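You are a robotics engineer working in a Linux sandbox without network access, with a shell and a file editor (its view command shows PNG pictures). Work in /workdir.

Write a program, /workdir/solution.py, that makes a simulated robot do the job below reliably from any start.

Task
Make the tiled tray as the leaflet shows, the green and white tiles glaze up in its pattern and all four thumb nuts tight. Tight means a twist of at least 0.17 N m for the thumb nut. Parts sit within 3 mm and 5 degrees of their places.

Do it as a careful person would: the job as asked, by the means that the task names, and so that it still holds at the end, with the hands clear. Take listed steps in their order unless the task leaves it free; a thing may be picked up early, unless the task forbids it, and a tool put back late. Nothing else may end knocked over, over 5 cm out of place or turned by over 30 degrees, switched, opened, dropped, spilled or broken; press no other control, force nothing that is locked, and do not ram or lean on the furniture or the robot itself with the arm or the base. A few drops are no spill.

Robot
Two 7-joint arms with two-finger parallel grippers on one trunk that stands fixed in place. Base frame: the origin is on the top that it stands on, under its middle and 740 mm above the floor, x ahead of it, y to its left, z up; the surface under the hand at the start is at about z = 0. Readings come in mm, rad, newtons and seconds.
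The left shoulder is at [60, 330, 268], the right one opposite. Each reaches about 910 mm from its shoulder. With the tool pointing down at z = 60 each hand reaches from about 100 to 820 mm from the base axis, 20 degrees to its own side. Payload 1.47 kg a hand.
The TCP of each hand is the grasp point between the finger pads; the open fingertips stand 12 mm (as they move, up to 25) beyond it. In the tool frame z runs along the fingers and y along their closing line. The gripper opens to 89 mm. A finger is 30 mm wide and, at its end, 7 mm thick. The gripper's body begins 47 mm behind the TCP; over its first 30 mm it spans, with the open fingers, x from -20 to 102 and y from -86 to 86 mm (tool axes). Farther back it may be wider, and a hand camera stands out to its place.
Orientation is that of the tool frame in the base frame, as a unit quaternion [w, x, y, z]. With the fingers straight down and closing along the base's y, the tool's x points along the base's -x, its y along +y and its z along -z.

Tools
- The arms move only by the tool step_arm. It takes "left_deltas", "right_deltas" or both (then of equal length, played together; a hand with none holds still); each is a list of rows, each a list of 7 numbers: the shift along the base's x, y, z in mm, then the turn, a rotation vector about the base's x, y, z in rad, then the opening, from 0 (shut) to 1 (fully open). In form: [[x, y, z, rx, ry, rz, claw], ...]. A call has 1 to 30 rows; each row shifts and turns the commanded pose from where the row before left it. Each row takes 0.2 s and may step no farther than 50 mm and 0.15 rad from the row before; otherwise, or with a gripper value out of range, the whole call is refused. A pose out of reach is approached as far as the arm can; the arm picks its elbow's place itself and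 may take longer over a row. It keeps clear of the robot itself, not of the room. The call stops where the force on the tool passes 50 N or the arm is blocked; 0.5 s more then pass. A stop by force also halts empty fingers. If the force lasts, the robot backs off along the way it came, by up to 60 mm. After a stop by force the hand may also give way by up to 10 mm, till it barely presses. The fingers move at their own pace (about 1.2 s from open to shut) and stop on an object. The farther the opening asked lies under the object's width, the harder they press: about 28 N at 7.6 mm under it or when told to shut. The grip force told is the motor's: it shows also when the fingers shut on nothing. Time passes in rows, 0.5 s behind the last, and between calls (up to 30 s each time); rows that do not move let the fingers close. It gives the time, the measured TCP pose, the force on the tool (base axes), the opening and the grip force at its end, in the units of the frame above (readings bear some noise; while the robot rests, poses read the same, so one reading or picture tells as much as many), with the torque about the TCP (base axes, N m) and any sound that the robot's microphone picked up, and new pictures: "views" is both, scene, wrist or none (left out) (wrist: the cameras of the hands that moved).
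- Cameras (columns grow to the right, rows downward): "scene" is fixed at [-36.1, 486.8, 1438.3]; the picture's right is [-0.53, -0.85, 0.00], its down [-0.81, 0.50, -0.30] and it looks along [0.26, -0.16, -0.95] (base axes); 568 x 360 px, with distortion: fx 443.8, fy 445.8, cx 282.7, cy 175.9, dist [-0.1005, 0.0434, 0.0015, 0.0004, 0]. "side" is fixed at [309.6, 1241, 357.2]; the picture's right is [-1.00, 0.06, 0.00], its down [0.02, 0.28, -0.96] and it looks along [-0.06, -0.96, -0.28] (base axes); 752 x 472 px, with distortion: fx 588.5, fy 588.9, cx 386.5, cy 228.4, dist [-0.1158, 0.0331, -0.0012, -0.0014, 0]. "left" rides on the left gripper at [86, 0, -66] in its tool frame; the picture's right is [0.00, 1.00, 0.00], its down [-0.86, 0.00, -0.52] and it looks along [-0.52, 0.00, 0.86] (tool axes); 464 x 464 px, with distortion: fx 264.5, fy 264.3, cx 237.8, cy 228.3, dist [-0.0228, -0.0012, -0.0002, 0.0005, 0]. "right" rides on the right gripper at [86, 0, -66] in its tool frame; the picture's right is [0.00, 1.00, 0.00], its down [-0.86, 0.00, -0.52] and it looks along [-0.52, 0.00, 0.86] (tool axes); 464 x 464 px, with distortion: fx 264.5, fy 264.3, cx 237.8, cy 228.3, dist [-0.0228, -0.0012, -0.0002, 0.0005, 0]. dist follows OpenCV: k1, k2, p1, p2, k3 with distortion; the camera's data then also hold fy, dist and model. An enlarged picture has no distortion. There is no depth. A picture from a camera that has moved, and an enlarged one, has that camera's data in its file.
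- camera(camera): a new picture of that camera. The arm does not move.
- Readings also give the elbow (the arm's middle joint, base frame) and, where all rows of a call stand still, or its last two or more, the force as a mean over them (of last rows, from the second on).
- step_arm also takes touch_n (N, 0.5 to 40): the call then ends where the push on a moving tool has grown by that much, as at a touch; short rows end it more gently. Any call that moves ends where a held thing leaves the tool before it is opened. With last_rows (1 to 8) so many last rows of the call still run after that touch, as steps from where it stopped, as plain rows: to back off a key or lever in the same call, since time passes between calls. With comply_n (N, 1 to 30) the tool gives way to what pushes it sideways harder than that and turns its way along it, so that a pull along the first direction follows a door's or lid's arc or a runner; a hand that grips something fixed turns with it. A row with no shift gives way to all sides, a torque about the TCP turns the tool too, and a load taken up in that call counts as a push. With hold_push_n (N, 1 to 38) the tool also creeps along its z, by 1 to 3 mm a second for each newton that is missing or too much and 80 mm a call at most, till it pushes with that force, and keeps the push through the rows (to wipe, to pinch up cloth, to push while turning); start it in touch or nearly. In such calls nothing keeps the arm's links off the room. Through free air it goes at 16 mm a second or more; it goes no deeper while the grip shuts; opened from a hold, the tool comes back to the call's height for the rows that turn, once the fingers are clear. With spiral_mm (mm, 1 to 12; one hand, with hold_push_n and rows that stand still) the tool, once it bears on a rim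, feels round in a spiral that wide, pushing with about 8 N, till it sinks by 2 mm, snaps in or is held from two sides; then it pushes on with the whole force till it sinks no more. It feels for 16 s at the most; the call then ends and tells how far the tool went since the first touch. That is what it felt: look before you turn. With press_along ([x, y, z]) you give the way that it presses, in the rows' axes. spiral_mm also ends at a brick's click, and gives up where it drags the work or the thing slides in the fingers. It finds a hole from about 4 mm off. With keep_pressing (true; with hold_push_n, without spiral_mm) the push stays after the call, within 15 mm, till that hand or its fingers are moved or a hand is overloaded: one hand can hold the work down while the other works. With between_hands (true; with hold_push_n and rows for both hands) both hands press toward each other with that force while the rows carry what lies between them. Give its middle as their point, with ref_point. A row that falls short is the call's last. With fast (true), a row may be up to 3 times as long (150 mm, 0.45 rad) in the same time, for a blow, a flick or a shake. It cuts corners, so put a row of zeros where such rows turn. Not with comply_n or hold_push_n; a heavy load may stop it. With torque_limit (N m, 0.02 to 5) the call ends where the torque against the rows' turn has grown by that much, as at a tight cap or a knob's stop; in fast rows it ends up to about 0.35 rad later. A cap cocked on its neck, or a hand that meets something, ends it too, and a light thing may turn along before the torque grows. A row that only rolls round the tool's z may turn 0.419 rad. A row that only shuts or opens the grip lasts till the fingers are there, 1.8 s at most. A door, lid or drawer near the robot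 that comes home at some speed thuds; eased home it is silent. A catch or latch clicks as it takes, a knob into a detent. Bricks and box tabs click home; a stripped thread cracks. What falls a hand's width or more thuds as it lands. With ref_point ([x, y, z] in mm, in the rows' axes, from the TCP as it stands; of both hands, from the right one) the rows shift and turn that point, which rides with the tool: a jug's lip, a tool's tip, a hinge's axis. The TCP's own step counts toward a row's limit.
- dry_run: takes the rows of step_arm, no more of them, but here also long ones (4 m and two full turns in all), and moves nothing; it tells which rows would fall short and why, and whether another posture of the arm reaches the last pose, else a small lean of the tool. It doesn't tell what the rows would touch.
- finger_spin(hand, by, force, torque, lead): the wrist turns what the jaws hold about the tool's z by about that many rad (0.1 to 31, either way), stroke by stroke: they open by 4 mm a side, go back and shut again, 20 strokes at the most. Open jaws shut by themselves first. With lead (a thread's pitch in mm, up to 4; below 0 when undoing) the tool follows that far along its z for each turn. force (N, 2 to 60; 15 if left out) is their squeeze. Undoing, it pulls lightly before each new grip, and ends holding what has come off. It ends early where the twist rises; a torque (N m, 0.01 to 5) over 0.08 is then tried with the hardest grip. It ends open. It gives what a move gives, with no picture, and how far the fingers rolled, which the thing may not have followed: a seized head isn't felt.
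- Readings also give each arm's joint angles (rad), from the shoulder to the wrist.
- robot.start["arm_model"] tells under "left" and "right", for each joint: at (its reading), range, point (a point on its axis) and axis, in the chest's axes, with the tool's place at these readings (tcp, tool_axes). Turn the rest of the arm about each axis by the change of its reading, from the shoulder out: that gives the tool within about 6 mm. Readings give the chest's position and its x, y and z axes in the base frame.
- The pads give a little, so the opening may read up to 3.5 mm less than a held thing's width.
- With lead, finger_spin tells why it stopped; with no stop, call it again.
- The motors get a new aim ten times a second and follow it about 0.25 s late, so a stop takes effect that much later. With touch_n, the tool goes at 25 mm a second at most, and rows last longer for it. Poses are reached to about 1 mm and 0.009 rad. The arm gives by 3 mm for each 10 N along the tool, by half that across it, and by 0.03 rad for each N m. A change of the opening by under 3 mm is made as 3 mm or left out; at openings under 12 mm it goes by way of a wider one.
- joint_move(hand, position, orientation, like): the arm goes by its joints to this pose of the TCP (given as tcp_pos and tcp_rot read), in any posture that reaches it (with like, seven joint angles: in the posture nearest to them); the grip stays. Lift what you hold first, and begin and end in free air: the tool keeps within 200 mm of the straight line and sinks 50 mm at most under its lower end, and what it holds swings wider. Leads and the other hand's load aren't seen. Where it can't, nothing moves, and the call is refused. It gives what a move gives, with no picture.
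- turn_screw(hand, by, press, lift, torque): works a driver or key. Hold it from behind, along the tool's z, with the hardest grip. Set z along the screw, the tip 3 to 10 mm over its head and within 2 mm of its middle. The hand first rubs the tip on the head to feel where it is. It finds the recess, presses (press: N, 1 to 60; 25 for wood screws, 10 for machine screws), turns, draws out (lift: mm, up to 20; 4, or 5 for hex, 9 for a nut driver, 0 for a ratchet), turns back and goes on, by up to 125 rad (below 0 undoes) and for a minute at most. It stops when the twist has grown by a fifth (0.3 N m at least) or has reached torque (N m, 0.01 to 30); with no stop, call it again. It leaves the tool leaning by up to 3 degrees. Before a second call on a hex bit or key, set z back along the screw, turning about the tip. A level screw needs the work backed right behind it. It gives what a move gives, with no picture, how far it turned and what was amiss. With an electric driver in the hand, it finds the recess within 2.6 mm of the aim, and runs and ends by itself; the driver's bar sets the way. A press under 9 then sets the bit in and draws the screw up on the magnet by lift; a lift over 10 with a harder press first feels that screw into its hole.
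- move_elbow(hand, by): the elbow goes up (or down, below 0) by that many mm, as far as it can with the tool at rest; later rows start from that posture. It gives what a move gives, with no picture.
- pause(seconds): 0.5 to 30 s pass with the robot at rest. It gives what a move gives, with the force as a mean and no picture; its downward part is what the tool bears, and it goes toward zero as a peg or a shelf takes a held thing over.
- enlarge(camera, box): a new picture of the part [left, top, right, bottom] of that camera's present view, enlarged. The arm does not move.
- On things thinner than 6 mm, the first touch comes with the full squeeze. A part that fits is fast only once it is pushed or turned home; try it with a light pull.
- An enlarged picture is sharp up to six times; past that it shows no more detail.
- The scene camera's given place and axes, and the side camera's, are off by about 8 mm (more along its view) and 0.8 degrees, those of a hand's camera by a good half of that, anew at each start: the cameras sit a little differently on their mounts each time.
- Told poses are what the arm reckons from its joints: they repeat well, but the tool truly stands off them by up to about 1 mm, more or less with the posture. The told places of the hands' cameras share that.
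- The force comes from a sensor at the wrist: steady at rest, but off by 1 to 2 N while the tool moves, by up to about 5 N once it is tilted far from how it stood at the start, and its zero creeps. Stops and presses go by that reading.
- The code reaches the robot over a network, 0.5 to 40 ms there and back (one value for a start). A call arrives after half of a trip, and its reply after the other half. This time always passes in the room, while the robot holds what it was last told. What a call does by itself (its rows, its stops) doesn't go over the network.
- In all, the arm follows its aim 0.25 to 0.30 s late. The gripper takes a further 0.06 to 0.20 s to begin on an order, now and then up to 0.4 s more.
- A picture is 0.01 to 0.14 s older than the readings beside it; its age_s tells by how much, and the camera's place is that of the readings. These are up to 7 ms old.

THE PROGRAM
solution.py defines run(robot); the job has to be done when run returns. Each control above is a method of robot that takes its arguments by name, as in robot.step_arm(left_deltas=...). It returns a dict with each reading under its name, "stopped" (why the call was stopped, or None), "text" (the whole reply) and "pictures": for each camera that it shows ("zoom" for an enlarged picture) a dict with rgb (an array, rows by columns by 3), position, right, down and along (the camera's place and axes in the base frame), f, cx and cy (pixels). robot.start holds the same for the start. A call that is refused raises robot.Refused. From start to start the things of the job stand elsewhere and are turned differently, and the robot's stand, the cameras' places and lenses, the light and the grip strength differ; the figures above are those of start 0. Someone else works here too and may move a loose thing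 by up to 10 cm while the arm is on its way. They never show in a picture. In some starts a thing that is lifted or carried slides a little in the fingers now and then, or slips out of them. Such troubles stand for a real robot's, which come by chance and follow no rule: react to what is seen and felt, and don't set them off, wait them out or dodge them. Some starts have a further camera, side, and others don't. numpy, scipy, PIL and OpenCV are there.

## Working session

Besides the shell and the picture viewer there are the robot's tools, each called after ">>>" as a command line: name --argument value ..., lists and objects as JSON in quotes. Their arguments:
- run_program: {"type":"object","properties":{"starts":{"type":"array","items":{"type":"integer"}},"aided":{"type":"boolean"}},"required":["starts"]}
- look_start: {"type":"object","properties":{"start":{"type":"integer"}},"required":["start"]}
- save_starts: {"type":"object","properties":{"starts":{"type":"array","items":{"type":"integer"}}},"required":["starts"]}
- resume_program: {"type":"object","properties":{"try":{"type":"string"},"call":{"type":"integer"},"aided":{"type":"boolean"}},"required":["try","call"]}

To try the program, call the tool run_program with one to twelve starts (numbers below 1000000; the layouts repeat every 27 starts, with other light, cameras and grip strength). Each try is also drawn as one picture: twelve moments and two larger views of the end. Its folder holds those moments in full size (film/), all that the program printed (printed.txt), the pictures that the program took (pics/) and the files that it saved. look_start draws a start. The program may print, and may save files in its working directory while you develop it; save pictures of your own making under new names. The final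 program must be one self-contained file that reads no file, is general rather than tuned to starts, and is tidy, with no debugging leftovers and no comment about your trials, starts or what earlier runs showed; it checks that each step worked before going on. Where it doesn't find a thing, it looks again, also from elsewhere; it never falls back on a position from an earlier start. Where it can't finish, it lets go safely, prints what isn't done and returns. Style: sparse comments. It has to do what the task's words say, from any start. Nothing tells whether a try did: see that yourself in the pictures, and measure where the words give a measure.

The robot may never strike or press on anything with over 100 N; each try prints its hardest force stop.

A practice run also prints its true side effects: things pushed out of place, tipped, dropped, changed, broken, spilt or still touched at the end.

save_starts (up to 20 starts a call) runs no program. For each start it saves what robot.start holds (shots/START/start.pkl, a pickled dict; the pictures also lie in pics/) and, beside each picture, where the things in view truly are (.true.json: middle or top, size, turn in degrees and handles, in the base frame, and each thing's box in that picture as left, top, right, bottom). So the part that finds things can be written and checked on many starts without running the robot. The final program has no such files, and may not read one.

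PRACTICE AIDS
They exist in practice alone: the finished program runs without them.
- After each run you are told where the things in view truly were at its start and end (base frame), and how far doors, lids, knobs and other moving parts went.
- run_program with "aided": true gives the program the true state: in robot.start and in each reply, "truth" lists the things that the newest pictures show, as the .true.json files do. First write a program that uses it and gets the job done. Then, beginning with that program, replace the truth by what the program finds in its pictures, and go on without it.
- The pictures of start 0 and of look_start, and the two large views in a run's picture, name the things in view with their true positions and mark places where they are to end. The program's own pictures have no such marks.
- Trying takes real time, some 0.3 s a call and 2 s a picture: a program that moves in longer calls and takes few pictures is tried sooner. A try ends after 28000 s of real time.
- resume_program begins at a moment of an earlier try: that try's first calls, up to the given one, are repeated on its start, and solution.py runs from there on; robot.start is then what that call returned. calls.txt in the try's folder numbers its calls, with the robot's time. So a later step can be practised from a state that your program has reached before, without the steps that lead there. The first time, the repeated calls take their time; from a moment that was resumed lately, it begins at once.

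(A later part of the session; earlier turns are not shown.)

>>> run_program --starts '[217,222,224,227,228,230,231,233,235,237,241,242]' --aided false

```text
start 217: the program ran to its end; ended at 1584 s after 726 calls; force stops 0; side effects: none; picture: runs/043_start217/film.png
truly, at the start (base frame, mm): tray board middle [400.0, 311.0, 19.0], turned -78.0 degrees; long rail middle [108.0, -84.0, 10.0], turned -98.0 degrees; short rail middle [182.0, 258.0, 10.0], turned 80.0 degrees; long rail middle [292.0, -40.0, 10.0], turned -72.0 degrees; short rail middle [649.0, -40.0, 10.0], turned -55.0 degrees; white tile middle [411.0, 639.0, 17.0], turned 6.0 degrees; white tile middle [171.0, 697.0, 17.0], turned 18.0 degrees; green tile middle [223.0, 541.0, 17.0], turned 18.0 degrees; green tile middle [197.0, 619.0, 17.0], turned 18.0 degrees; green tile middle [420.0, 557.0, 17.0], turned 6.0 degrees; green tile middle [403.0, 721.0, 17.0], turned 6.0 degrees; thumb nut middle [127.0, 188.0, 8.0], turned -170.0 degrees; thumb nut middle [493.0, 46.0, 8.0], turned 147.0 degrees; thumb nut middle [450.0, 63.0, 8.0], turned -84.0 degrees; thumb nut middle [305.0, 128.0, 8.0], turned -109.0 degrees; tile rest middle [411.0, 639.0, 6.0], turned -84.0 degrees
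truly, at the end (base frame, mm): tray board middle [346.0, 310.0, 19.0], turned -99.0 degrees; long rail middle [432.0, 296.0, 20.0], turned 81.0 degrees; short rail middle [363.0, 420.0, 20.0], turned 171.0 degrees; long rail middle [261.0, 323.0, 20.0], turned -99.0 degrees; short rail middle [330.0, 200.0, 20.0], turned -9.0 degrees; white tile middle [326.0, 340.0, 15.0], turned -9.0 degrees; white tile middle [368.0, 281.0, 15.0], turned 171.0 degrees; green tile middle [361.0, 232.0, 15.0], turned 171.0 degrees; green tile middle [289.0, 268.0, 15.0], turned -99.0 degrees; green tile middle [333.0, 390.0, 15.0], turned -9.0 degrees; green tile middle [406.0, 353.0, 15.0], turned 81.0 degrees; thumb nut middle [449.0, 406.0, 38.0], turned 69.0 degrees; thumb nut middle [414.0, 187.0, 38.0], turned -168.0 degrees; thumb nut middle [279.0, 433.0, 38.0], turned 21.0 degrees; thumb nut middle [244.0, 214.0, 38.0], turned -59.0 degrees; leaflet middle [644.0, 322.0, 133.0], turned -91.0 degrees
Trying again: the fingers found no room beside the long rail.
Trying again: the thumb nut is no longer where it was.
The tray is finished.

start 222: the program ran to its end; ended at 1764 s after 824 calls; force stops 0; side effects: none; picture: runs/043_start222/film.png
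truly, at the start (base frame, mm): tray board middle [317.0, 9.0, 19.0], turned 179.0 degrees; long rail middle [224.0, -337.0, 10.0], turned -91.0 degrees; short rail middle [47.0, -173.0, 10.0], turned 154.0 degrees; long rail middle [296.0, -314.0, 10.0], turned -83.0 degrees; short rail middle [543.0, -378.0, 10.0], turned 132.0 degrees; white tile middle [402.0, 290.0, 17.0], turned -4.0 degrees; white tile middle [252.0, 360.0, 17.0], turned -26.0 degrees; green tile middle [179.0, 213.0, 17.0], turned -26.0 degrees; green tile middle [216.0, 286.0, 17.0], turned -26.0 degrees; green tile middle [396.0, 208.0, 17.0], turned -4.0 degrees; green tile middle [408.0, 371.0, 17.0], turned -4.0 degrees; thumb nut middle [286.0, -153.0, 8.0], turned 83.0 degrees; thumb nut middle [459.0, -191.0, 8.0], turned 171.0 degrees; thumb nut middle [431.0, -293.0, 8.0], turned -87.0 degrees; thumb nut middle [473.0, -80.0, 8.0], turned -72.0 degrees; tile rest middle [402.0, 290.0, 6.0], turned -94.0 degrees
truly, at the end (base frame, mm): tray board middle [287.0, 36.0, 19.0], turned 178.0 degrees; long rail middle [283.0, -50.0, 20.0], turned 178.0 degrees; short rail middle [398.0, 32.0, 20.0], turned -93.0 degrees; long rail middle [291.0, 123.0, 20.0], turned 178.0 degrees; short rail middle [176.0, 41.0, 20.0], turned 88.0 degrees; white tile middle [313.0, 61.0, 15.0], turned 87.0 degrees; white tile middle [261.0, 12.0, 15.0], turned -92.0 degrees; green tile middle [365.0, 59.0, 15.0], turned -93.0 degrees; green tile middle [210.0, 15.0, 15.0], turned -92.0 degrees; green tile middle [336.0, -17.0, 15.0], turned 176.0 degrees; green tile middle [239.0, 90.0, 15.0], turned -3.0 degrees; thumb nut middle [173.0, -45.0, 38.0], turned 140.0 degrees; thumb nut middle [395.0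, -54.0, 38.0], turned -143.0 degrees; thumb nut middle [180.0, 127.0, 38.0], turned 65.0 degrees; thumb nut middle [401.0, 118.0, 38.0], turned 29.0 degrees; tile rest middle [216.0, 286.0, 6.0], turned -116.0 degrees
Trying again: the part slipped out of the fingers.
Trying again: the part slipped out of the fingers.
Trying again: the right hand did not get to its aim.
Trying again: the short rail is not at the height that was expected.
Trying again: the part slipped out of the fingers.
The tray is finished.

start 224: the program ran to its end; ended at 1414 s after 625 calls; force stops 0; side effects: none; picture: runs/043_start224/film.png
truly, at the start (base frame, mm): tray board middle [408.0, 207.0, 19.0], turned -52.0 degrees; long rail middle [8.0, 164.0, 10.0], turned 50.0 degrees; short rail middle [114.0, 136.0, 10.0], turned 61.0 degrees; long rail middle [140.0, 38.0, 10.0], turned -136.0 degrees; short rail middle [261.0, -92.0, 10.0], turned -135.0 degrees; white tile middle [634.0, 340.0, 17.0], turned -25.0 degrees; white tile middle [589.0, 520.0, 17.0], turned -56.0 degrees; green tile middle [453.0, 428.0, 17.0], turned -56.0 degrees; green tile middle [521.0, 474.0, 17.0], turned -56.0 degrees; green tile middle [599.0, 266.0, 17.0], turned -25.0 degrees; green tile middle [669.0, 414.0, 17.0], turned -25.0 degrees; thumb nut middle [394.0, 14.0, 8.0], turned -180.0 degrees; thumb nut middle [214.0, -259.0, 8.0], turned -86.0 degrees; thumb nut middle [399.0, -45.0, 8.0], turned -148.0 degrees; thumb nut middle [324.0, 68.0, 8.0], turned -76.0 degrees; leaflet middle [623.0, -31.0, 133.0], turned -130.0 degrees
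truly, at the end (base frame, mm): tray board middle [408.0, 206.0, 19.0], turned -52.0 degrees; long rail middle [477.0, 259.0, 20.0], turned 128.0 degrees; short rail middle [340.0, 294.0, 20.0], turned 38.0 degrees; long rail middle [341.0, 153.0, 20.0], turned -52.0 degrees; short rail middle [478.0, 118.0, 20.0], turned -142.0 degrees; white tile middle [373.0, 211.0, 15.0], turned 39.0 degrees; white tile middle [443.0, 201.0, 15.0], turned -142.0 degrees; green tile middle [476.0, 161.0, 15.0], turned 38.0 degrees; green tile middle [341.0, 250.0, 15.0], turned 38.0 degrees; green tile middle [418.0, 278.0, 15.0], turned -52.0 degrees; green tile middle [400.0, 134.0, 15.0], turned 129.0 degrees; thumb nut middle [272.0, 240.0, 38.0], turned -151.0 degrees; thumb nut middle [408.0, 346.0, 38.0], turned 47.0 degrees; thumb nut middle [409.0, 65.0, 38.0], turned 121.0 degrees; thumb nut middle [545.0, 172.0, 38.0], turned 73.0 degrees; leaflet middle [623.0, -31.0, 133.0], turned -130.0 degrees
Trying again: the part slipped out of the fingers.
The tray is finished.

start 227: the program ran to its end; ended at 1948 s after 965 calls; force stops 0; side effects: none; picture: runs/043_start227/film.png
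truly, at the start (base frame, mm): tray board middle [325.0, -200.0, 19.0], turned -90.0 degrees; long rail middle [139.0, -299.0, 10.0], turned 93.0 degrees; short rail middle [208.0, -598.0, 10.0], turned 100.0 degrees; long rail middle [370.0, -497.0, 10.0], turned -82.0 degrees; short rail middle [505.0, -276.0, 10.0], turned -87.0 degrees; white tile middle [430.0, 122.0, 17.0], turned 5.0 degrees; white tile middle [233.0, 186.0, 17.0], turned -27.0 degrees; green tile middle [159.0, 39.0, 17.0], turned -27.0 degrees; green tile middle [196.0, 112.0, 17.0], turned -27.0 degrees; green tile middle [437.0, 41.0, 17.0], turned 5.0 degrees; green tile middle [423.0, 204.0, 17.0], turned 5.0 degrees; thumb nut middle [455.0, -220.0, 8.0], turned 86.0 degrees; thumb nut middle [453.0, -351.0, 8.0], turned 80.0 degrees; thumb nut middle [229.0, -365.0, 8.0], turned -78.0 degrees; thumb nut middle [655.0, -518.0, 8.0], turned -78.0 degrees; tile rest middle [430.0, 122.0, 6.0], turned -85.0 degrees
truly, at the end (base frame, mm): tray board middle [356.0, -196.0, 19.0], turned -67.0 degrees; long rail middle [276.0, -229.0, 20.0], turned -67.0 degrees; short rail middle [312.0, -94.0, 20.0], turned -157.0 degrees; long rail middle [435.0, -163.0, 20.0], turned 113.0 degrees; short rail middle [399.0, -299.0, 20.0], turned -157.0 degrees; white tile middle [390.0, -210.0, 15.0], turned 23.0 degrees; white tile middle [323.0, -182.0, 15.0], turned -157.0 degrees; green tile middle [328.0, -263.0, 15.0], turned -67.0 degrees; green tile middle [410.0, -256.0, 15.0], turned 23.0 degrees; green tile middle [384.0, -129.0, 15.0], turned -67.0 degrees; green tile middle [304.0, -135.0, 15.0], turned -157.0 degrees; thumb nut middle [392.0, -61.0, 38.0], turned 167.0 degrees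; thumb nut middle [478.0, -266.0, 38.0], turned 86.0 degrees; thumb nut middle [233.0, -127.0, 38.0], turned 78.0 degrees; thumb nut middle [319.0, -332.0, 38.0], turned -29.0 degrees; leaflet middle [679.0, -237.0, 133.0], turned -98.0 degrees
Trying again: the part slipped out of the fingers.
Trying again: the part slipped out of the fingers.
Trying again: the fingers missed the short rail.
Trying again: the part slipped out of the fingers.
Trying again: no thumb nut was found.
Trying again: no thumb nut was found.
Trying again: neither hand can take the thumb nut.
Trying again: the right hand did not get to its aim.
The tray is finished.

start 228: the program ran to its end; ended at 1461 s after 656 calls; force stops 0; side effects: none; picture: runs/043_start228/film.png
truly, at the start (base frame, mm): tray board middle [321.0, 105.0, 19.0], turned 1.0 degrees; long rail middle [261.0, -187.0, 10.0], turned 101.0 degrees; short rail middle [398.0, -398.0, 10.0], turned -45.0 degrees; long rail middle [510.0, -184.0, 10.0], turned 177.0 degrees; short rail middle [470.0, -8.0, 10.0], turned 89.0 degrees; white tile middle [423.0, 359.0, 17.0], turned 34.0 degrees; white tile middle [169.0, 474.0, 17.0], turned 25.0 degrees; green tile middle [239.0, 326.0, 17.0], turned 25.0 degrees; green tile middle [204.0, 400.0, 17.0], turned 25.0 degrees; green tile middle [469.0, 292.0, 17.0], turned 34.0 degrees; green tile middle [376.0, 427.0, 17.0], turned 34.0 degrees; thumb nut middle [401.0, -242.0, 8.0], turned 4.0 degrees; thumb nut middle [420.0, -60.0, 8.0], turned -147.0 degrees; thumb nut middle [182.0, -182.0, 8.0], turned 164.0 degrees; thumb nut middle [526.0, -339.0, 8.0], turned -153.0 degrees; leaflet middle [671.0, 113.0, 133.0], turned -81.0 degrees
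truly, at the end (base frame, mm): tray board middle [321.0, 106.0, 19.0], turned 0.0 degrees; long rail middle [321.0, 193.0, 20.0], turned -180.0 degrees; short rail middle [209.0, 106.0, 20.0], turned 90.0 degrees; long rail middle [321.0, 19.0, 20.0], turned -180.0 degrees; short rail middle [432.0, 107.0, 20.0], turned 90.0 degrees; white tile middle [295.0, 79.0, 15.0], turned -90.0 degrees; white tile middle [345.0, 132.0, 15.0], turned 90.0 degrees; green tile middle [244.0, 79.0, 15.0], turned -90.0 degrees; green tile middle [397.0, 132.0, 15.0], turned -90.0 degrees; green tile middle [269.0, 157.0, 15.0], turned 0.0 degrees; green tile middle [373.0, 55.0, 15.0], turned 0.0 degrees; thumb nut middle [210.0, 20.0, 38.0], turned 82.0 degrees; thumb nut middle [431.0, 192.0, 38.0], turned -17.0 degrees; thumb nut middle [209.0, 192.0, 38.0], turned -144.0 degrees; thumb nut middle [432.0, 20.0, 38.0], turned 11.0 degrees; tile rest middle [423.0, 359.0, 6.0], turned -56.0 degrees
The tray is finished.

start 230: the program ran to its end; ended at 1628 s after 737 calls; force stops 0; side effects: none; picture: runs/043_start230/film.png
truly, at the start (base frame, mm): tray board middle [378.0, 315.0, 19.0], turned -98.0 degrees; long rail middle [409.0, -172.0, 10.0], turned 169.0 degrees; short rail middle [176.0, -119.0, 10.0], turned -71.0 degrees; long rail middle [197.0, 168.0, 10.0], turned -99.0 degrees; short rail middle [355.0, -10.0, 10.0], turned -96.0 degrees; white tile middle [449.0, 625.0, 17.0], turned -10.0 degrees; white tile middle [171.0, 578.0, 17.0], turned -2.0 degrees; green tile middle [165.0, 414.0, 17.0], turned -2.0 degrees; green tile middle [168.0, 496.0, 17.0], turned -2.0 degrees; green tile middle [435.0, 544.0, 17.0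], turned -10.0 degrees; green tile middle [463.0, 706.0, 17.0], turned -10.0 degrees; thumb nut middle [300.0, -62.0, 8.0], turned -54.0 degrees; thumb nut middle [425.0, 117.0, 8.0], turned 3.0 degrees; thumb nut middle [566.0, 166.0, 8.0], turned -29.0 degrees; thumb nut middle [429.0, -109.0, 8.0], turned 61.0 degrees; tile rest middle [449.0, 625.0, 6.0], turned -100.0 degrees
truly, at the end (base frame, mm): tray board middle [317.0, 227.0, 19.0], turned -121.0 degrees; long rail middle [242.0, 271.0, 20.0], turned 59.0 degrees; short rail middle [374.0, 323.0, 20.0], turned -31.0 degrees; long rail middle [391.0, 182.0, 20.0], turned 59.0 degrees; short rail middle [259.0, 131.0, 20.0], turned -31.0 degrees; white tile middle [326.0, 191.0, 15.0], turned 149.0 degrees; white tile middle [310.0, 261.0, 15.0], turned -31.0 degrees; green tile middle [247.0, 209.0, 15.0], turned -121.0 degrees; green tile middle [336.0, 305.0, 15.0], turned -31.0 degrees; green tile middle [301.0, 147.0, 15.0], turned 149.0 degrees; green tile middle [388.0, 244.0, 15.0], turned -121.0 degrees; thumb nut middle [334.0, 87.0, 38.0], turned 28.0 degrees; thumb nut middle [300.0, 366.0, 38.0], turned 105.0 degrees; thumb nut middle [448.0, 278.0, 38.0], turned 16.0 degrees; thumb nut middle [186.0, 175.0, 38.0], turned 55.0 degrees; tile rest middle [168.0, 496.0, 6.0], turned -92.0 degrees
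Trying again: the part slipped out of the fingers.
Trying again: the fingers missed the long rail.
Trying again: the fingers missed the white tile.
The tray is finished.

start 231: the program ran to its end; ended at 1482 s after 651 calls; force stops 0; side effects: none; picture: runs/043_start231/film.png
truly, at the start (base frame, mm): tray board middle [420.0, 119.0, 19.0], turned -139.0 degrees; long rail middle [105.0, 158.0, 10.0], turned 131.0 degrees; short rail middle [178.0, -16.0, 10.0], turned -135.0 degrees; long rail middle [351.0, -237.0, 10.0], turned 69.0 degrees; short rail middle [251.0, -84.0, 10.0], turned 22.0 degrees; white tile middle [666.0, 343.0, 17.0], turned -38.0 degrees; white tile middle [578.0, 521.0, 17.0], turned -68.0 degrees; green tile middle [426.0, 460.0, 17.0], turned -68.0 degrees; green tile middle [502.0, 490.0, 17.0], turned -68.0 degrees; green tile middle [615.0, 279.0, 17.0], turned -38.0 degrees; green tile middle [717.0, 407.0, 17.0], turned -38.0 degrees; thumb nut middle [229.0, 352.0, 8.0], turned 32.0 degrees; thumb nut middle [253.0, 219.0, 8.0], turned -1.0 degrees; thumb nut middle [95.0, 5.0, 8.0], turned -121.0 degrees; thumb nut middle [197.0, 291.0, 8.0], turned 84.0 degrees; leaflet middle [679.0, 7.0, 133.0], turned -125.0 degrees
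truly, at the end (base frame, mm): tray board middle [386.0, 237.0, 19.0], turned -116.0 degrees; long rail middle [308.0, 275.0, 20.0], turned -116.0 degrees; short rail middle [337.0, 136.0, 20.0], turned -26.0 degrees; long rail middle [464.0, 199.0, 20.0], turned -116.0 degrees; short rail middle [434.0, 338.0, 20.0], turned -26.0 degrees; white tile middle [375.0, 272.0, 15.0], turned -26.0 degrees; white tile middle [399.0, 203.0, 15.0], turned -26.0 degrees; green tile middle [397.0, 317.0, 15.0], turned 154.0 degrees; green tile middle [455.0, 261.0, 15.0], turned 64.0 degrees; green tile middle [376.0, 157.0, 15.0], turned 155.0 degrees; green tile middle [318.0, 213.0, 15.0], turned 64.0 degrees; thumb nut middle [260.0, 174.0, 38.0], turned 99.0 degrees; thumb nut middle [415.0, 100.0, 38.0], turned 79.0 degrees; thumb nut middle [511.0, 300.0, 38.0], turned -80.0 degrees; thumb nut middle [357.0, 374.0, 38.0], turned -177.0 degrees; tile rest middle [502.0, 490.0, 6.0], turned -158.0 degrees
Trying again: the fingers missed the thumb nut.
The tray is finished.

start 233: the program ran to its end; ended at 1426 s after 661 calls; force stops 0; side effects: none; picture: runs/043_start233/film.png
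truly, at the start (base frame, mm): tray board middle [315.0, 202.0, 19.0], turned -97.0 degrees; long rail middle [416.0, -262.0, 10.0], turned 8.0 degrees; short rail middle [495.0, 44.0, 10.0], turned 88.0 degrees; long rail middle [236.0, -73.0, 10.0], turned -103.0 degrees; short rail middle [102.0, -18.0, 10.0], turned 89.0 degrees; white tile middle [426.0, 469.0, 17.0], turned -19.0 degrees; white tile middle [214.0, 553.0, 17.0], turned 15.0 degrees; green tile middle [256.0, 394.0, 17.0], turned 15.0 degrees; green tile middle [235.0, 474.0, 17.0], turned 15.0 degrees; green tile middle [400.0, 391.0, 17.0], turned -19.0 degrees; green tile middle [452.0, 546.0, 17.0], turned -19.0 degrees; thumb nut middle [457.0, 253.0, 8.0], turned 149.0 degrees; thumb nut middle [351.0, 7.0, 8.0], turned 19.0 degrees; thumb nut middle [447.0, -168.0, 8.0], turned -153.0 degrees; thumb nut middle [317.0, -40.0, 8.0], turned -115.0 degrees; tile rest middle [426.0, 469.0, 6.0], turned -109.0 degrees
truly, at the end (base frame, mm): tray board middle [284.0, 144.0, 19.0], turned -121.0 degrees; long rail middle [210.0, 189.0, 20.0], turned 59.0 degrees; short rail middle [227.0, 48.0, 20.0], turned 149.0 degrees; long rail middle [359.0, 100.0, 20.0], turned -121.0 degrees; short rail middle [341.0, 240.0, 20.0], turned 149.0 degrees; white tile middle [293.0, 110.0, 15.0], turned -30.0 degrees; white tile middle [275.0, 179.0, 15.0], turned 150.0 degrees; green tile middle [301.0, 223.0, 15.0], turned -30.0 degrees; green tile middle [268.0, 66.0, 15.0], turned -30.0 degrees; green tile middle [214.0, 125.0, 15.0], turned -120.0 degrees; green tile middle [355.0, 162.0, 15.0], turned -121.0 degrees; thumb nut middle [154.0, 92.0, 38.0], turned 125.0 degrees; thumb nut middle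 [415.0, 195.0, 38.0], turned -139.0 degrees; thumb nut middle [267.0, 283.0, 38.0], turned -41.0 degrees; thumb nut middle [301.0, 4.0, 38.0], turned -70.0 degrees; tile rest middle [235.0, 474.0, 6.0], turned -75.0 degrees
The tray is finished.

start 235: the program ran to its end; ended at 1728 s after 743 calls; force stops 0; side effects: none; picture: runs/043_start235/film.png
truly, at the start (base frame, mm): tray board middle [331.0, -12.0, 19.0], turned -89.0 degrees; long rail middle [235.0, -350.0, 10.0], turned -90.0 degrees; short rail middle [477.0, -551.0, 10.0], turned 38.0 degrees; long rail middle [286.0, -426.0, 10.0], turned 90.0 degrees; short rail middle [444.0, -336.0, 10.0], turned -1.0 degrees; white tile middle [419.0, 269.0, 17.0], turned 4.0 degrees; white tile middle [279.0, 351.0, 17.0], turned -31.0 degrees; green tile middle [195.0, 210.0, 17.0], turned -31.0 degrees; green tile middle [237.0, 280.0, 17.0], turned -31.0 degrees; green tile middle [425.0, 187.0, 17.0], turned 4.0 degrees; green tile middle [413.0, 351.0, 17.0], turned 4.0 degrees; thumb nut middle [499.0, -28.0, 8.0], turned -168.0 degrees; thumb nut middle [312.0, -199.0, 8.0], turned 58.0 degrees; thumb nut middle [437.0, -176.0, 8.0], turned 32.0 degrees; thumb nut middle [364.0, -468.0, 8.0], turned -71.0 degrees; tile rest middle [419.0, 269.0, 6.0], turned -86.0 degrees
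truly, at the end (base frame, mm): tray board middle [332.0, -11.0, 19.0], turned -89.0 degrees; long rail middle [419.0, -10.0, 20.0], turned 90.0 degrees; short rail middle [331.0, 100.0, 20.0], turned 1.0 degrees; long rail middle [246.0, -12.0, 20.0], turned -89.0 degrees; short rail middle [333.0, -122.0, 20.0], turned 1.0 degrees; white tile middle [307.0, 15.0, 15.0], turned 1.0 degrees; white tile middle [357.0, -36.0, 15.0], turned 1.0 degrees; green tile middle [282.0, -63.0, 15.0], turned -89.0 degrees; green tile middle [305.0, 65.0, 15.0], turned 1.0 degrees; green tile middle [383.0, 41.0, 15.0], turned -90.0 degrees; green tile middle [360.0, -87.0, 15.0], turned -179.0 degrees; thumb nut middle [417.0, 101.0, 38.0], turned -85.0 degrees; thumb nut middle [419.0, -121.0, 38.0], turned 121.0 degrees; thumb nut middle [247.0, -123.0, 38.0], turned 74.0 degrees; thumb nut middle [245.0, 99.0, 38.0], turned 34.0 degrees; succulent middle [645.0, 510.0, 53.0], turned -44.0 degrees
The tray is finished.

start 237: the program ran to its end; ended at 1485 s after 656 calls; force stops 0; side effects: none; picture: runs/043_start237/film.png
truly, at the start (base frame, mm): tray board middle [453.0, 157.0, 19.0], turned -139.0 degrees; long rail middle [183.0, -151.0, 10.0], turned 35.0 degrees; short rail middle [178.0, -48.0, 10.0], turned -140.0 degrees; long rail middle [82.0, -53.0, 10.0], turned -136.0 degrees; short rail middle [134.0, 172.0, 10.0], turned 48.0 degrees; white tile middle [620.0, 398.0, 17.0], turned -61.0 degrees; white tile middle [519.0, 549.0, 17.0], turned -50.0 degrees; green tile middle [393.0, 443.0, 17.0], turned -50.0 degrees; green tile middle [456.0, 496.0, 17.0], turned -50.0 degrees; green tile middle [549.0, 358.0,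 17.0], turned -61.0 degrees; green tile middle [692.0, 438.0, 17.0], turned -61.0 degrees; thumb nut middle [277.0, -20.0, 8.0], turned 66.0 degrees; thumb nut middle [180.0, 105.0, 8.0], turned -82.0 degrees; thumb nut middle [58.0, -171.0, 8.0], turned 140.0 degrees; thumb nut middle [317.0, 4.0, 8.0], turned 52.0 degrees; leaflet middle [648.0, -14.0, 133.0], turned -146.0 degrees
truly, at the end (base frame, mm): tray board middle [455.0, 188.0, 19.0], turned -138.0 degrees; long rail middle [397.0, 252.0, 20.0], turned 42.0 degrees; short rail middle [373.0, 114.0, 20.0], turned 132.0 degrees; long rail middle [513.0, 124.0, 20.0], turned -138.0 degrees; short rail middle [537.0, 263.0, 20.0], turned 132.0 degrees; white tile middle [457.0, 223.0, 15.0], turned -47.0 degrees; white tile middle [453.0, 151.0, 15.0], turned -48.0 degrees; green tile middle [416.0, 117.0, 15.0], turned -48.0 degrees; green tile middle [383.0, 191.0, 15.0], turned -138.0 degrees; green tile middle [527.0, 184.0, 15.0], turned 42.0 degrees; green tile middle [494.0, 257.0, 15.0], turned -48.0 degrees; thumb nut middle [431.0, 50.0, 38.0], turned 165.0 degrees; thumb nut middle [315.0, 177.0, 38.0], turned 26.0 degrees; thumb nut middle [595.0, 199.0, 38.0], turned -120.0 degrees; thumb nut middle [479.0, 326.0, 38.0], turned -176.0 degrees; leaflet middle [648.0, -14.0, 133.0], turned -146.0 degrees
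Trying again: the thumb nut is no longer where it was.
The tray is finished.

start 241: the program ran to its end; ended at 1603 s after 704 calls; force stops 0; side effects: none; picture: runs/043_start241/film.png
truly, at the start (base frame, mm): tray board middle [297.0, 253.0, 19.0], turned 7.0 degrees; long rail middle [157.0, 34.0, 10.0], turned -44.0 degrees; short rail middle [491.0, -5.0, 10.0], turned 170.0 degrees; long rail middle [287.0, 0.0, 10.0], turned -90.0 degrees; short rail middle [451.0, -192.0, 10.0], turned -179.0 degrees; white tile middle [375.0, 616.0, 17.0], turned -36.0 degrees; white tile middle [122.0, 636.0, 17.0], turned 28.0 degrees; green tile middle [199.0, 491.0, 17.0], turned 28.0 degrees; green tile middle [160.0, 563.0, 17.0], turned 28.0 degrees; green tile middle [326.0, 550.0, 17.0], turned -36.0 degrees; green tile middle [423.0, 682.0, 17.0], turned -36.0 degrees; thumb nut middle [381.0, -75.0, 8.0], turned -14.0 degrees; thumb nut middle [427.0, 114.0, 8.0], turned -95.0 degrees; thumb nut middle [513.0, -84.0, 8.0], turned -74.0 degrees; thumb nut middle [475.0, 191.0, 8.0], turned 64.0 degrees; tile rest middle [375.0, 616.0, 6.0], turned -126.0 degrees
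truly, at the end (base frame, mm): tray board middle [298.0, 100.0, 19.0], turned 30.0 degrees; long rail middle [255.0, 175.0, 20.0], turned 30.0 degrees; short rail middle [394.0, 157.0, 20.0], turned -60.0 degrees; long rail middle [342.0, 26.0, 20.0], turned -150.0 degrees; short rail middle [202.0, 44.0, 20.0], turned -60.0 degrees; white tile middle [289.0, 65.0, 15.0], turned -60.0 degrees; white tile middle [307.0, 135.0, 15.0], turned -60.0 degrees; green tile middle [352.0, 160.0, 15.0], turned -60.0 degrees; green tile middle [245.0, 39.0, 15.0], turned -60.0 degrees; green tile middle [368.0, 81.0, 15.0], turned -150.0 degrees; green tile middle [229.0, 119.0, 15.0], turned 30.0 degrees; thumb nut middle [350.0, 231.0, 38.0], turned 37.0 degrees; thumb nut middle [246.0, -30.0, 38.0], turned -65.0 degrees; thumb nut middle [437.0, 82.0, 38.0], turned -21.0 degrees; thumb nut middle [159.0, 118.0, 38.0], turned 75.0 degrees; cactus middle [645.0, -250.0, 81.0], turned 40.0 degrees
The tray is finished.

start 242: the program ran to its end; ended at 1443 s after 643 calls; force stops 0; side effects: none; picture: runs/043_start242/film.png
truly, at the start (base frame, mm): tray board middle [263.0, 135.0, 19.0], turned -176.0 degrees; long rail middle [220.0, -132.0, 10.0], turned -88.0 degrees; short rail middle [107.0, -92.0, 10.0], turned 85.0 degrees; long rail middle [292.0, -205.0, 10.0], turned -92.0 degrees; short rail middle [397.0, -226.0, 10.0], turned 103.0 degrees; white tile middle [460.0, 418.0, 17.0], turned 12.0 degrees; white tile middle [269.0, 468.0, 17.0], turned 7.0 degrees; green tile middle [288.0, 305.0, 17.0], turned 7.0 degrees; green tile middle [279.0, 387.0, 17.0], turned 7.0 degrees; green tile middle [477.0, 338.0, 17.0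], turned 12.0 degrees; green tile middle [442.0, 498.0, 17.0], turned 12.0 degrees; thumb nut middle [585.0, -258.0, 8.0], turned -85.0 degrees; thumb nut middle [510.0, -265.0, 8.0], turned 95.0 degrees; thumb nut middle [342.0, -22.0, 8.0], turned -150.0 degrees; thumb nut middle [479.0, -150.0, 8.0], turned -157.0 degrees; tile rest middle [460.0, 418.0, 6.0], turned -78.0 degrees
truly, at the end (base frame, mm): tray board middle [235.0, 75.0, 19.0], turned -153.0 degrees; long rail middle [274.0, -3.0, 20.0], turned -153.0 degrees; short rail middle [335.0, 125.0, 20.0], turned 116.0 degrees; long rail middle [197.0, 152.0, 20.0], turned -154.0 degrees; short rail middle [136.0, 25.0, 20.0], turned 116.0 degrees; white tile middle [223.0, 42.0, 15.0], turned -63.0 degrees; white tile middle [246.0, 110.0, 15.0], turned -64.0 degrees; green tile middle [179.0, 17.0, 15.0], turned -63.0 degrees; green tile middle [291.0, 132.0, 15.0], turned -64.0 degrees; green tile middle [166.0, 98.0, 15.0], turned 26.0 degrees; green tile middle [304.0, 52.0, 15.0], turned -153.0 degrees; thumb nut middle [98.0, 102.0, 38.0], turned -32.0 degrees; thumb nut middle [296.0, 202.0, 38.0], turned 172.0 degrees; thumb nut middle [175.0, -52.0, 38.0], turned -78.0 degrees; thumb nut middle [373.0, 48.0, 38.0], turned 6.0 degrees; tile rest middle [460.0, 418.0, 6.0], turned -78.0 degrees
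The tray is finished.
```

```bash
cd /workdir; cat > dev/end043.txt <<'EOF'
217: 346 310 -99;L 432 296 81;S 363 420 171;L 261 323 -99;S 330 200 -9;W 326 340 -9;W 368 281 171;G 361 232 171;G 289 268 -99;G 333 390 -9;G 406 353 81;N 449 406;N 414 187;N 279 433;N 244 214
222: 287 36 178;L 283 -50 178;S 398 32 -93;L 291 123 178;S 176 41 88;W 313 61 87;W 261 12 -92;G 365 59 -93;G 210 15 -92;G 336 -17 176;G 239 90 -3;N 173 -45;N 395 -54;N 180 127;N 401 118
224: 408 206 -52;L 477 259 128;S 340 294 38;L 341 153 -52;S 478 118 -142;W 373 211 39;W 443 201 -142;G 476 161 38;G 341 250 38;G 418 278 -52;G 400 134 129;N 272 240;N 408 346;N 409 65;N 545 172
227: 356 -196 -67;L 276 -229 -67;S 312 -94 -157;L 435 -163 113;S 399 -299 -157;W 390 -210 23;W 323 -182 -157;G 328 -263 -67;G 410 -256 23;G 384 -129 -67;G 304 -135 -157;N 392 -61;N 478 -266;N 233 -127;N 319 -332
228: 321 106 0;L 321 193 -180;S 209 106 90;L 321 19 -180;S 432 107 90;W 295 79 -90;W 345 132 90;G 244 79 -90;G 397 132 -90;G 269 157 0;G 373 55 0;N 210 20;N 431 192;N 209 192;N 432 20
230: 317 227 -121;L 242 271 59;S 374 323 -31;L 391 182 59;S 259 131 -31;W 326 191 149;W 310 261 -31;G 247 209 -121;G 336 305 -31;G 301 147 149;G 388 244 -121;N 334 87;N 300 366;N 448 278;N 186 175
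231: 386 237 -116;L 308 275 -116;S 337 136 -26;L 464 199 -116;S 434 338 -26;W 375 272 -26;W 399 203 -26;G 397 317 154;G 455 261 64;G 376 157 155;G 318 213 64;N 260 174;N 415 100;N 511 300;N 357 374
233: 284 144 -121;L 210 189 59;S 227 48 149;L 359 100 -121;S 341 240 149;W 293 110 -30;W 275 179 150;G 301 223 -30;G 268 66 -30;G 214 125 -120;G 355 162 -121;N 154 92;N 415 195;N 267 283;N 301 4
235: 332 -11 -89;L 419 -10 90;S 331 100 1;L 246 -12 -89;S 333 -122 1;W 307 15 1;W 357 -36 1;G 282 -63 -89;G 305 65 1;G 383 41 -90;G 360 -87 -179;N 417 101;N 419 -121;N 247 -123;N 245 99
237: 455 188 -138;L 397 252 42;S 373 114 132;L 513 124 -138;S 537 263 132;W 457 223 -47;W 453 151 -48;G 416 117 -48;G 383 191 -138;G 527 184 42;G 494 257 -48;N 431 50;N 315 177;N 595 199;N 479 326
241: 298 100 30;L 255 175 30;S 394 157 -60;L 342 26 -150;S 202 44 -60;W 289 65 -60;W 307 135 -60;G 352 160 -60;G 245 39 -60;G 368 81 -150;G 229 119 30;N 350 231;N 246 -30;N 437 82;N 159 118
242: 235 75 -153;L 274 -3 -153;S 335 125 116;L 197 152 -154;S 136 25 116;W 223 42 -63;W 246 110 -64;G 179 17 -63;G 291 132 -64;G 166 98 26;G 304 52 -153;N 98 102;N 296 202;N 175 -52;N 373 48
EOF
python3 dev/chk.py < dev/end043.txt; cmp solution.py runs/043_start242/solution.py && echo same; ls runs/043_start227 runs/043_start227/film
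```

```text
217 places filled 14 worst 2.1 mm (G), 0.1 deg
222 places filled 14 worst 1.1 mm (G), 1.8 deg
224 places filled 14 worst 1.3 mm (W), 0.9 deg
227 places filled 14 worst 1.8 mm (G), 0.3 deg
228 places filled 14 worst 1.5 mm (W), 0.1 deg
230 places filled 14 worst 1.9 mm (W), 0.2 deg
231 places filled 14 worst 1.5 mm (W), 0.7 deg
233 places filled 14 worst 1.5 mm (G), 0.8 deg
235 places filled 14 worst 1.8 mm (G), 0.6 deg
237 places filled 14 worst 1.4 mm (G), 0.7 deg
241 places filled 14 worst 1.4 mm (G), 0.5 deg
242 places filled 14 worst 1.6 mm (W), 0.7 deg
L 0.0 86.0 mean 0.20 0.54 sd 0.46 0.40 max 1.5
S 111.0 0.0 mean 0.43 0.13 sd 0.40 0.48 max 1.2
W 25.5 25.5 mean 0.05 -0.16 sd 0.61 0.88 max 1.9
G 76.5 25.5 mean -0.16 0.25 sd 0.63 0.98 max 2.1
G 51.0 -51.0 mean 0.18 -0.35 sd 0.56 0.56 max 1.4
N 111.0 -86.0 mean 0.01 -0.05 sd 0.25 0.21 max 0.5
N 111.0 86.0 mean -0.06 0.01 sd 0.25 0.26 max 0.6
same
runs/043_start227:
calls.txt
film
film.png
pics
printed.txt
solution.py

runs/043_start227/film:
00_0s.png
01_31s.png
02_107s.png
03_181s.png
04_284s.png
05_437s.png
06_672s.png
07_831s.png
08_1030s.png
09_1269s.png
10_1737s.png
11_1948s.png
```

View /workdir/runs/043_start227/film.png

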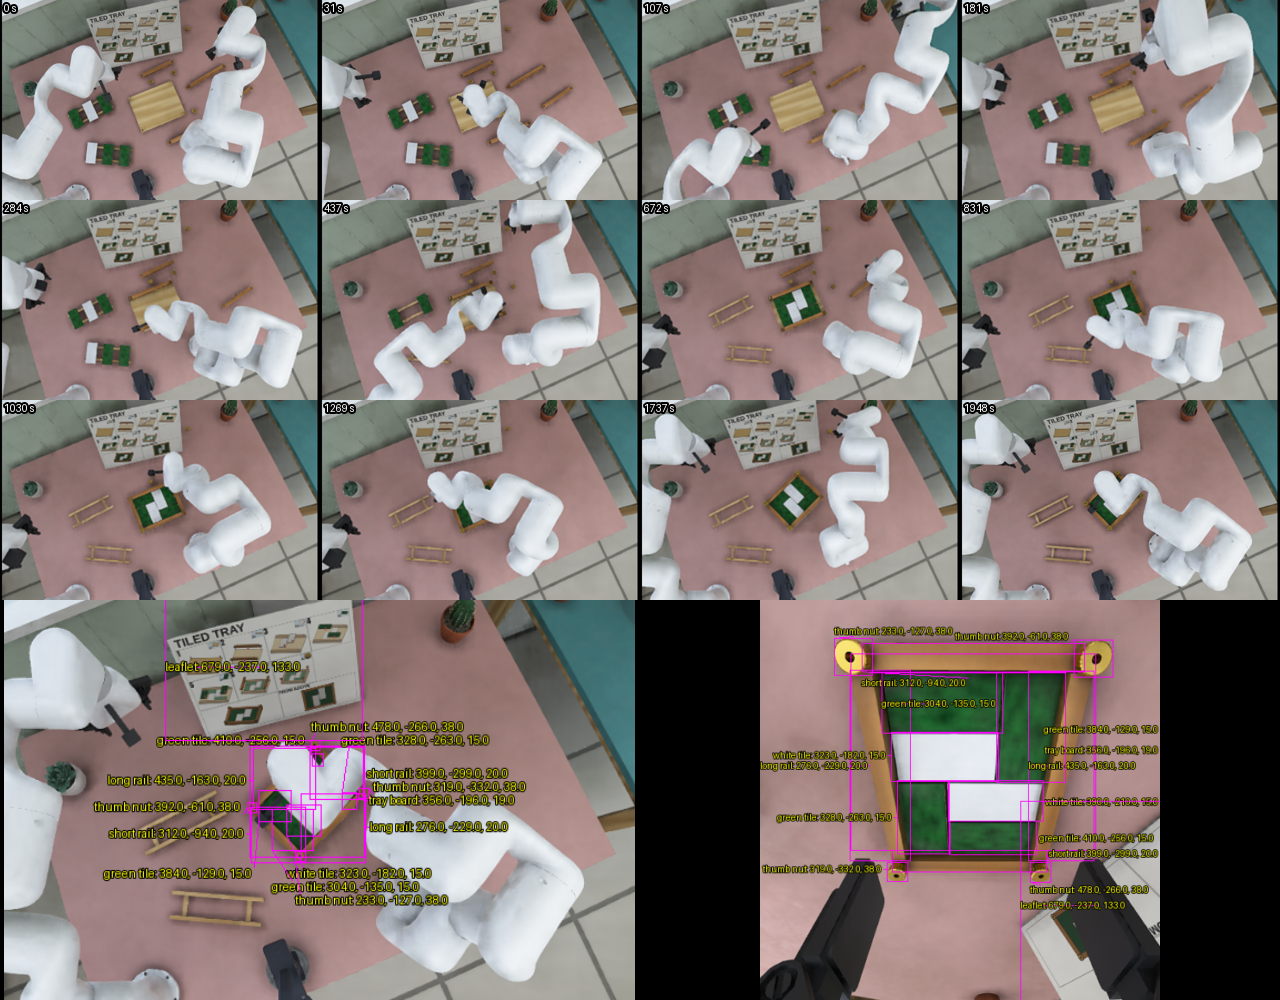

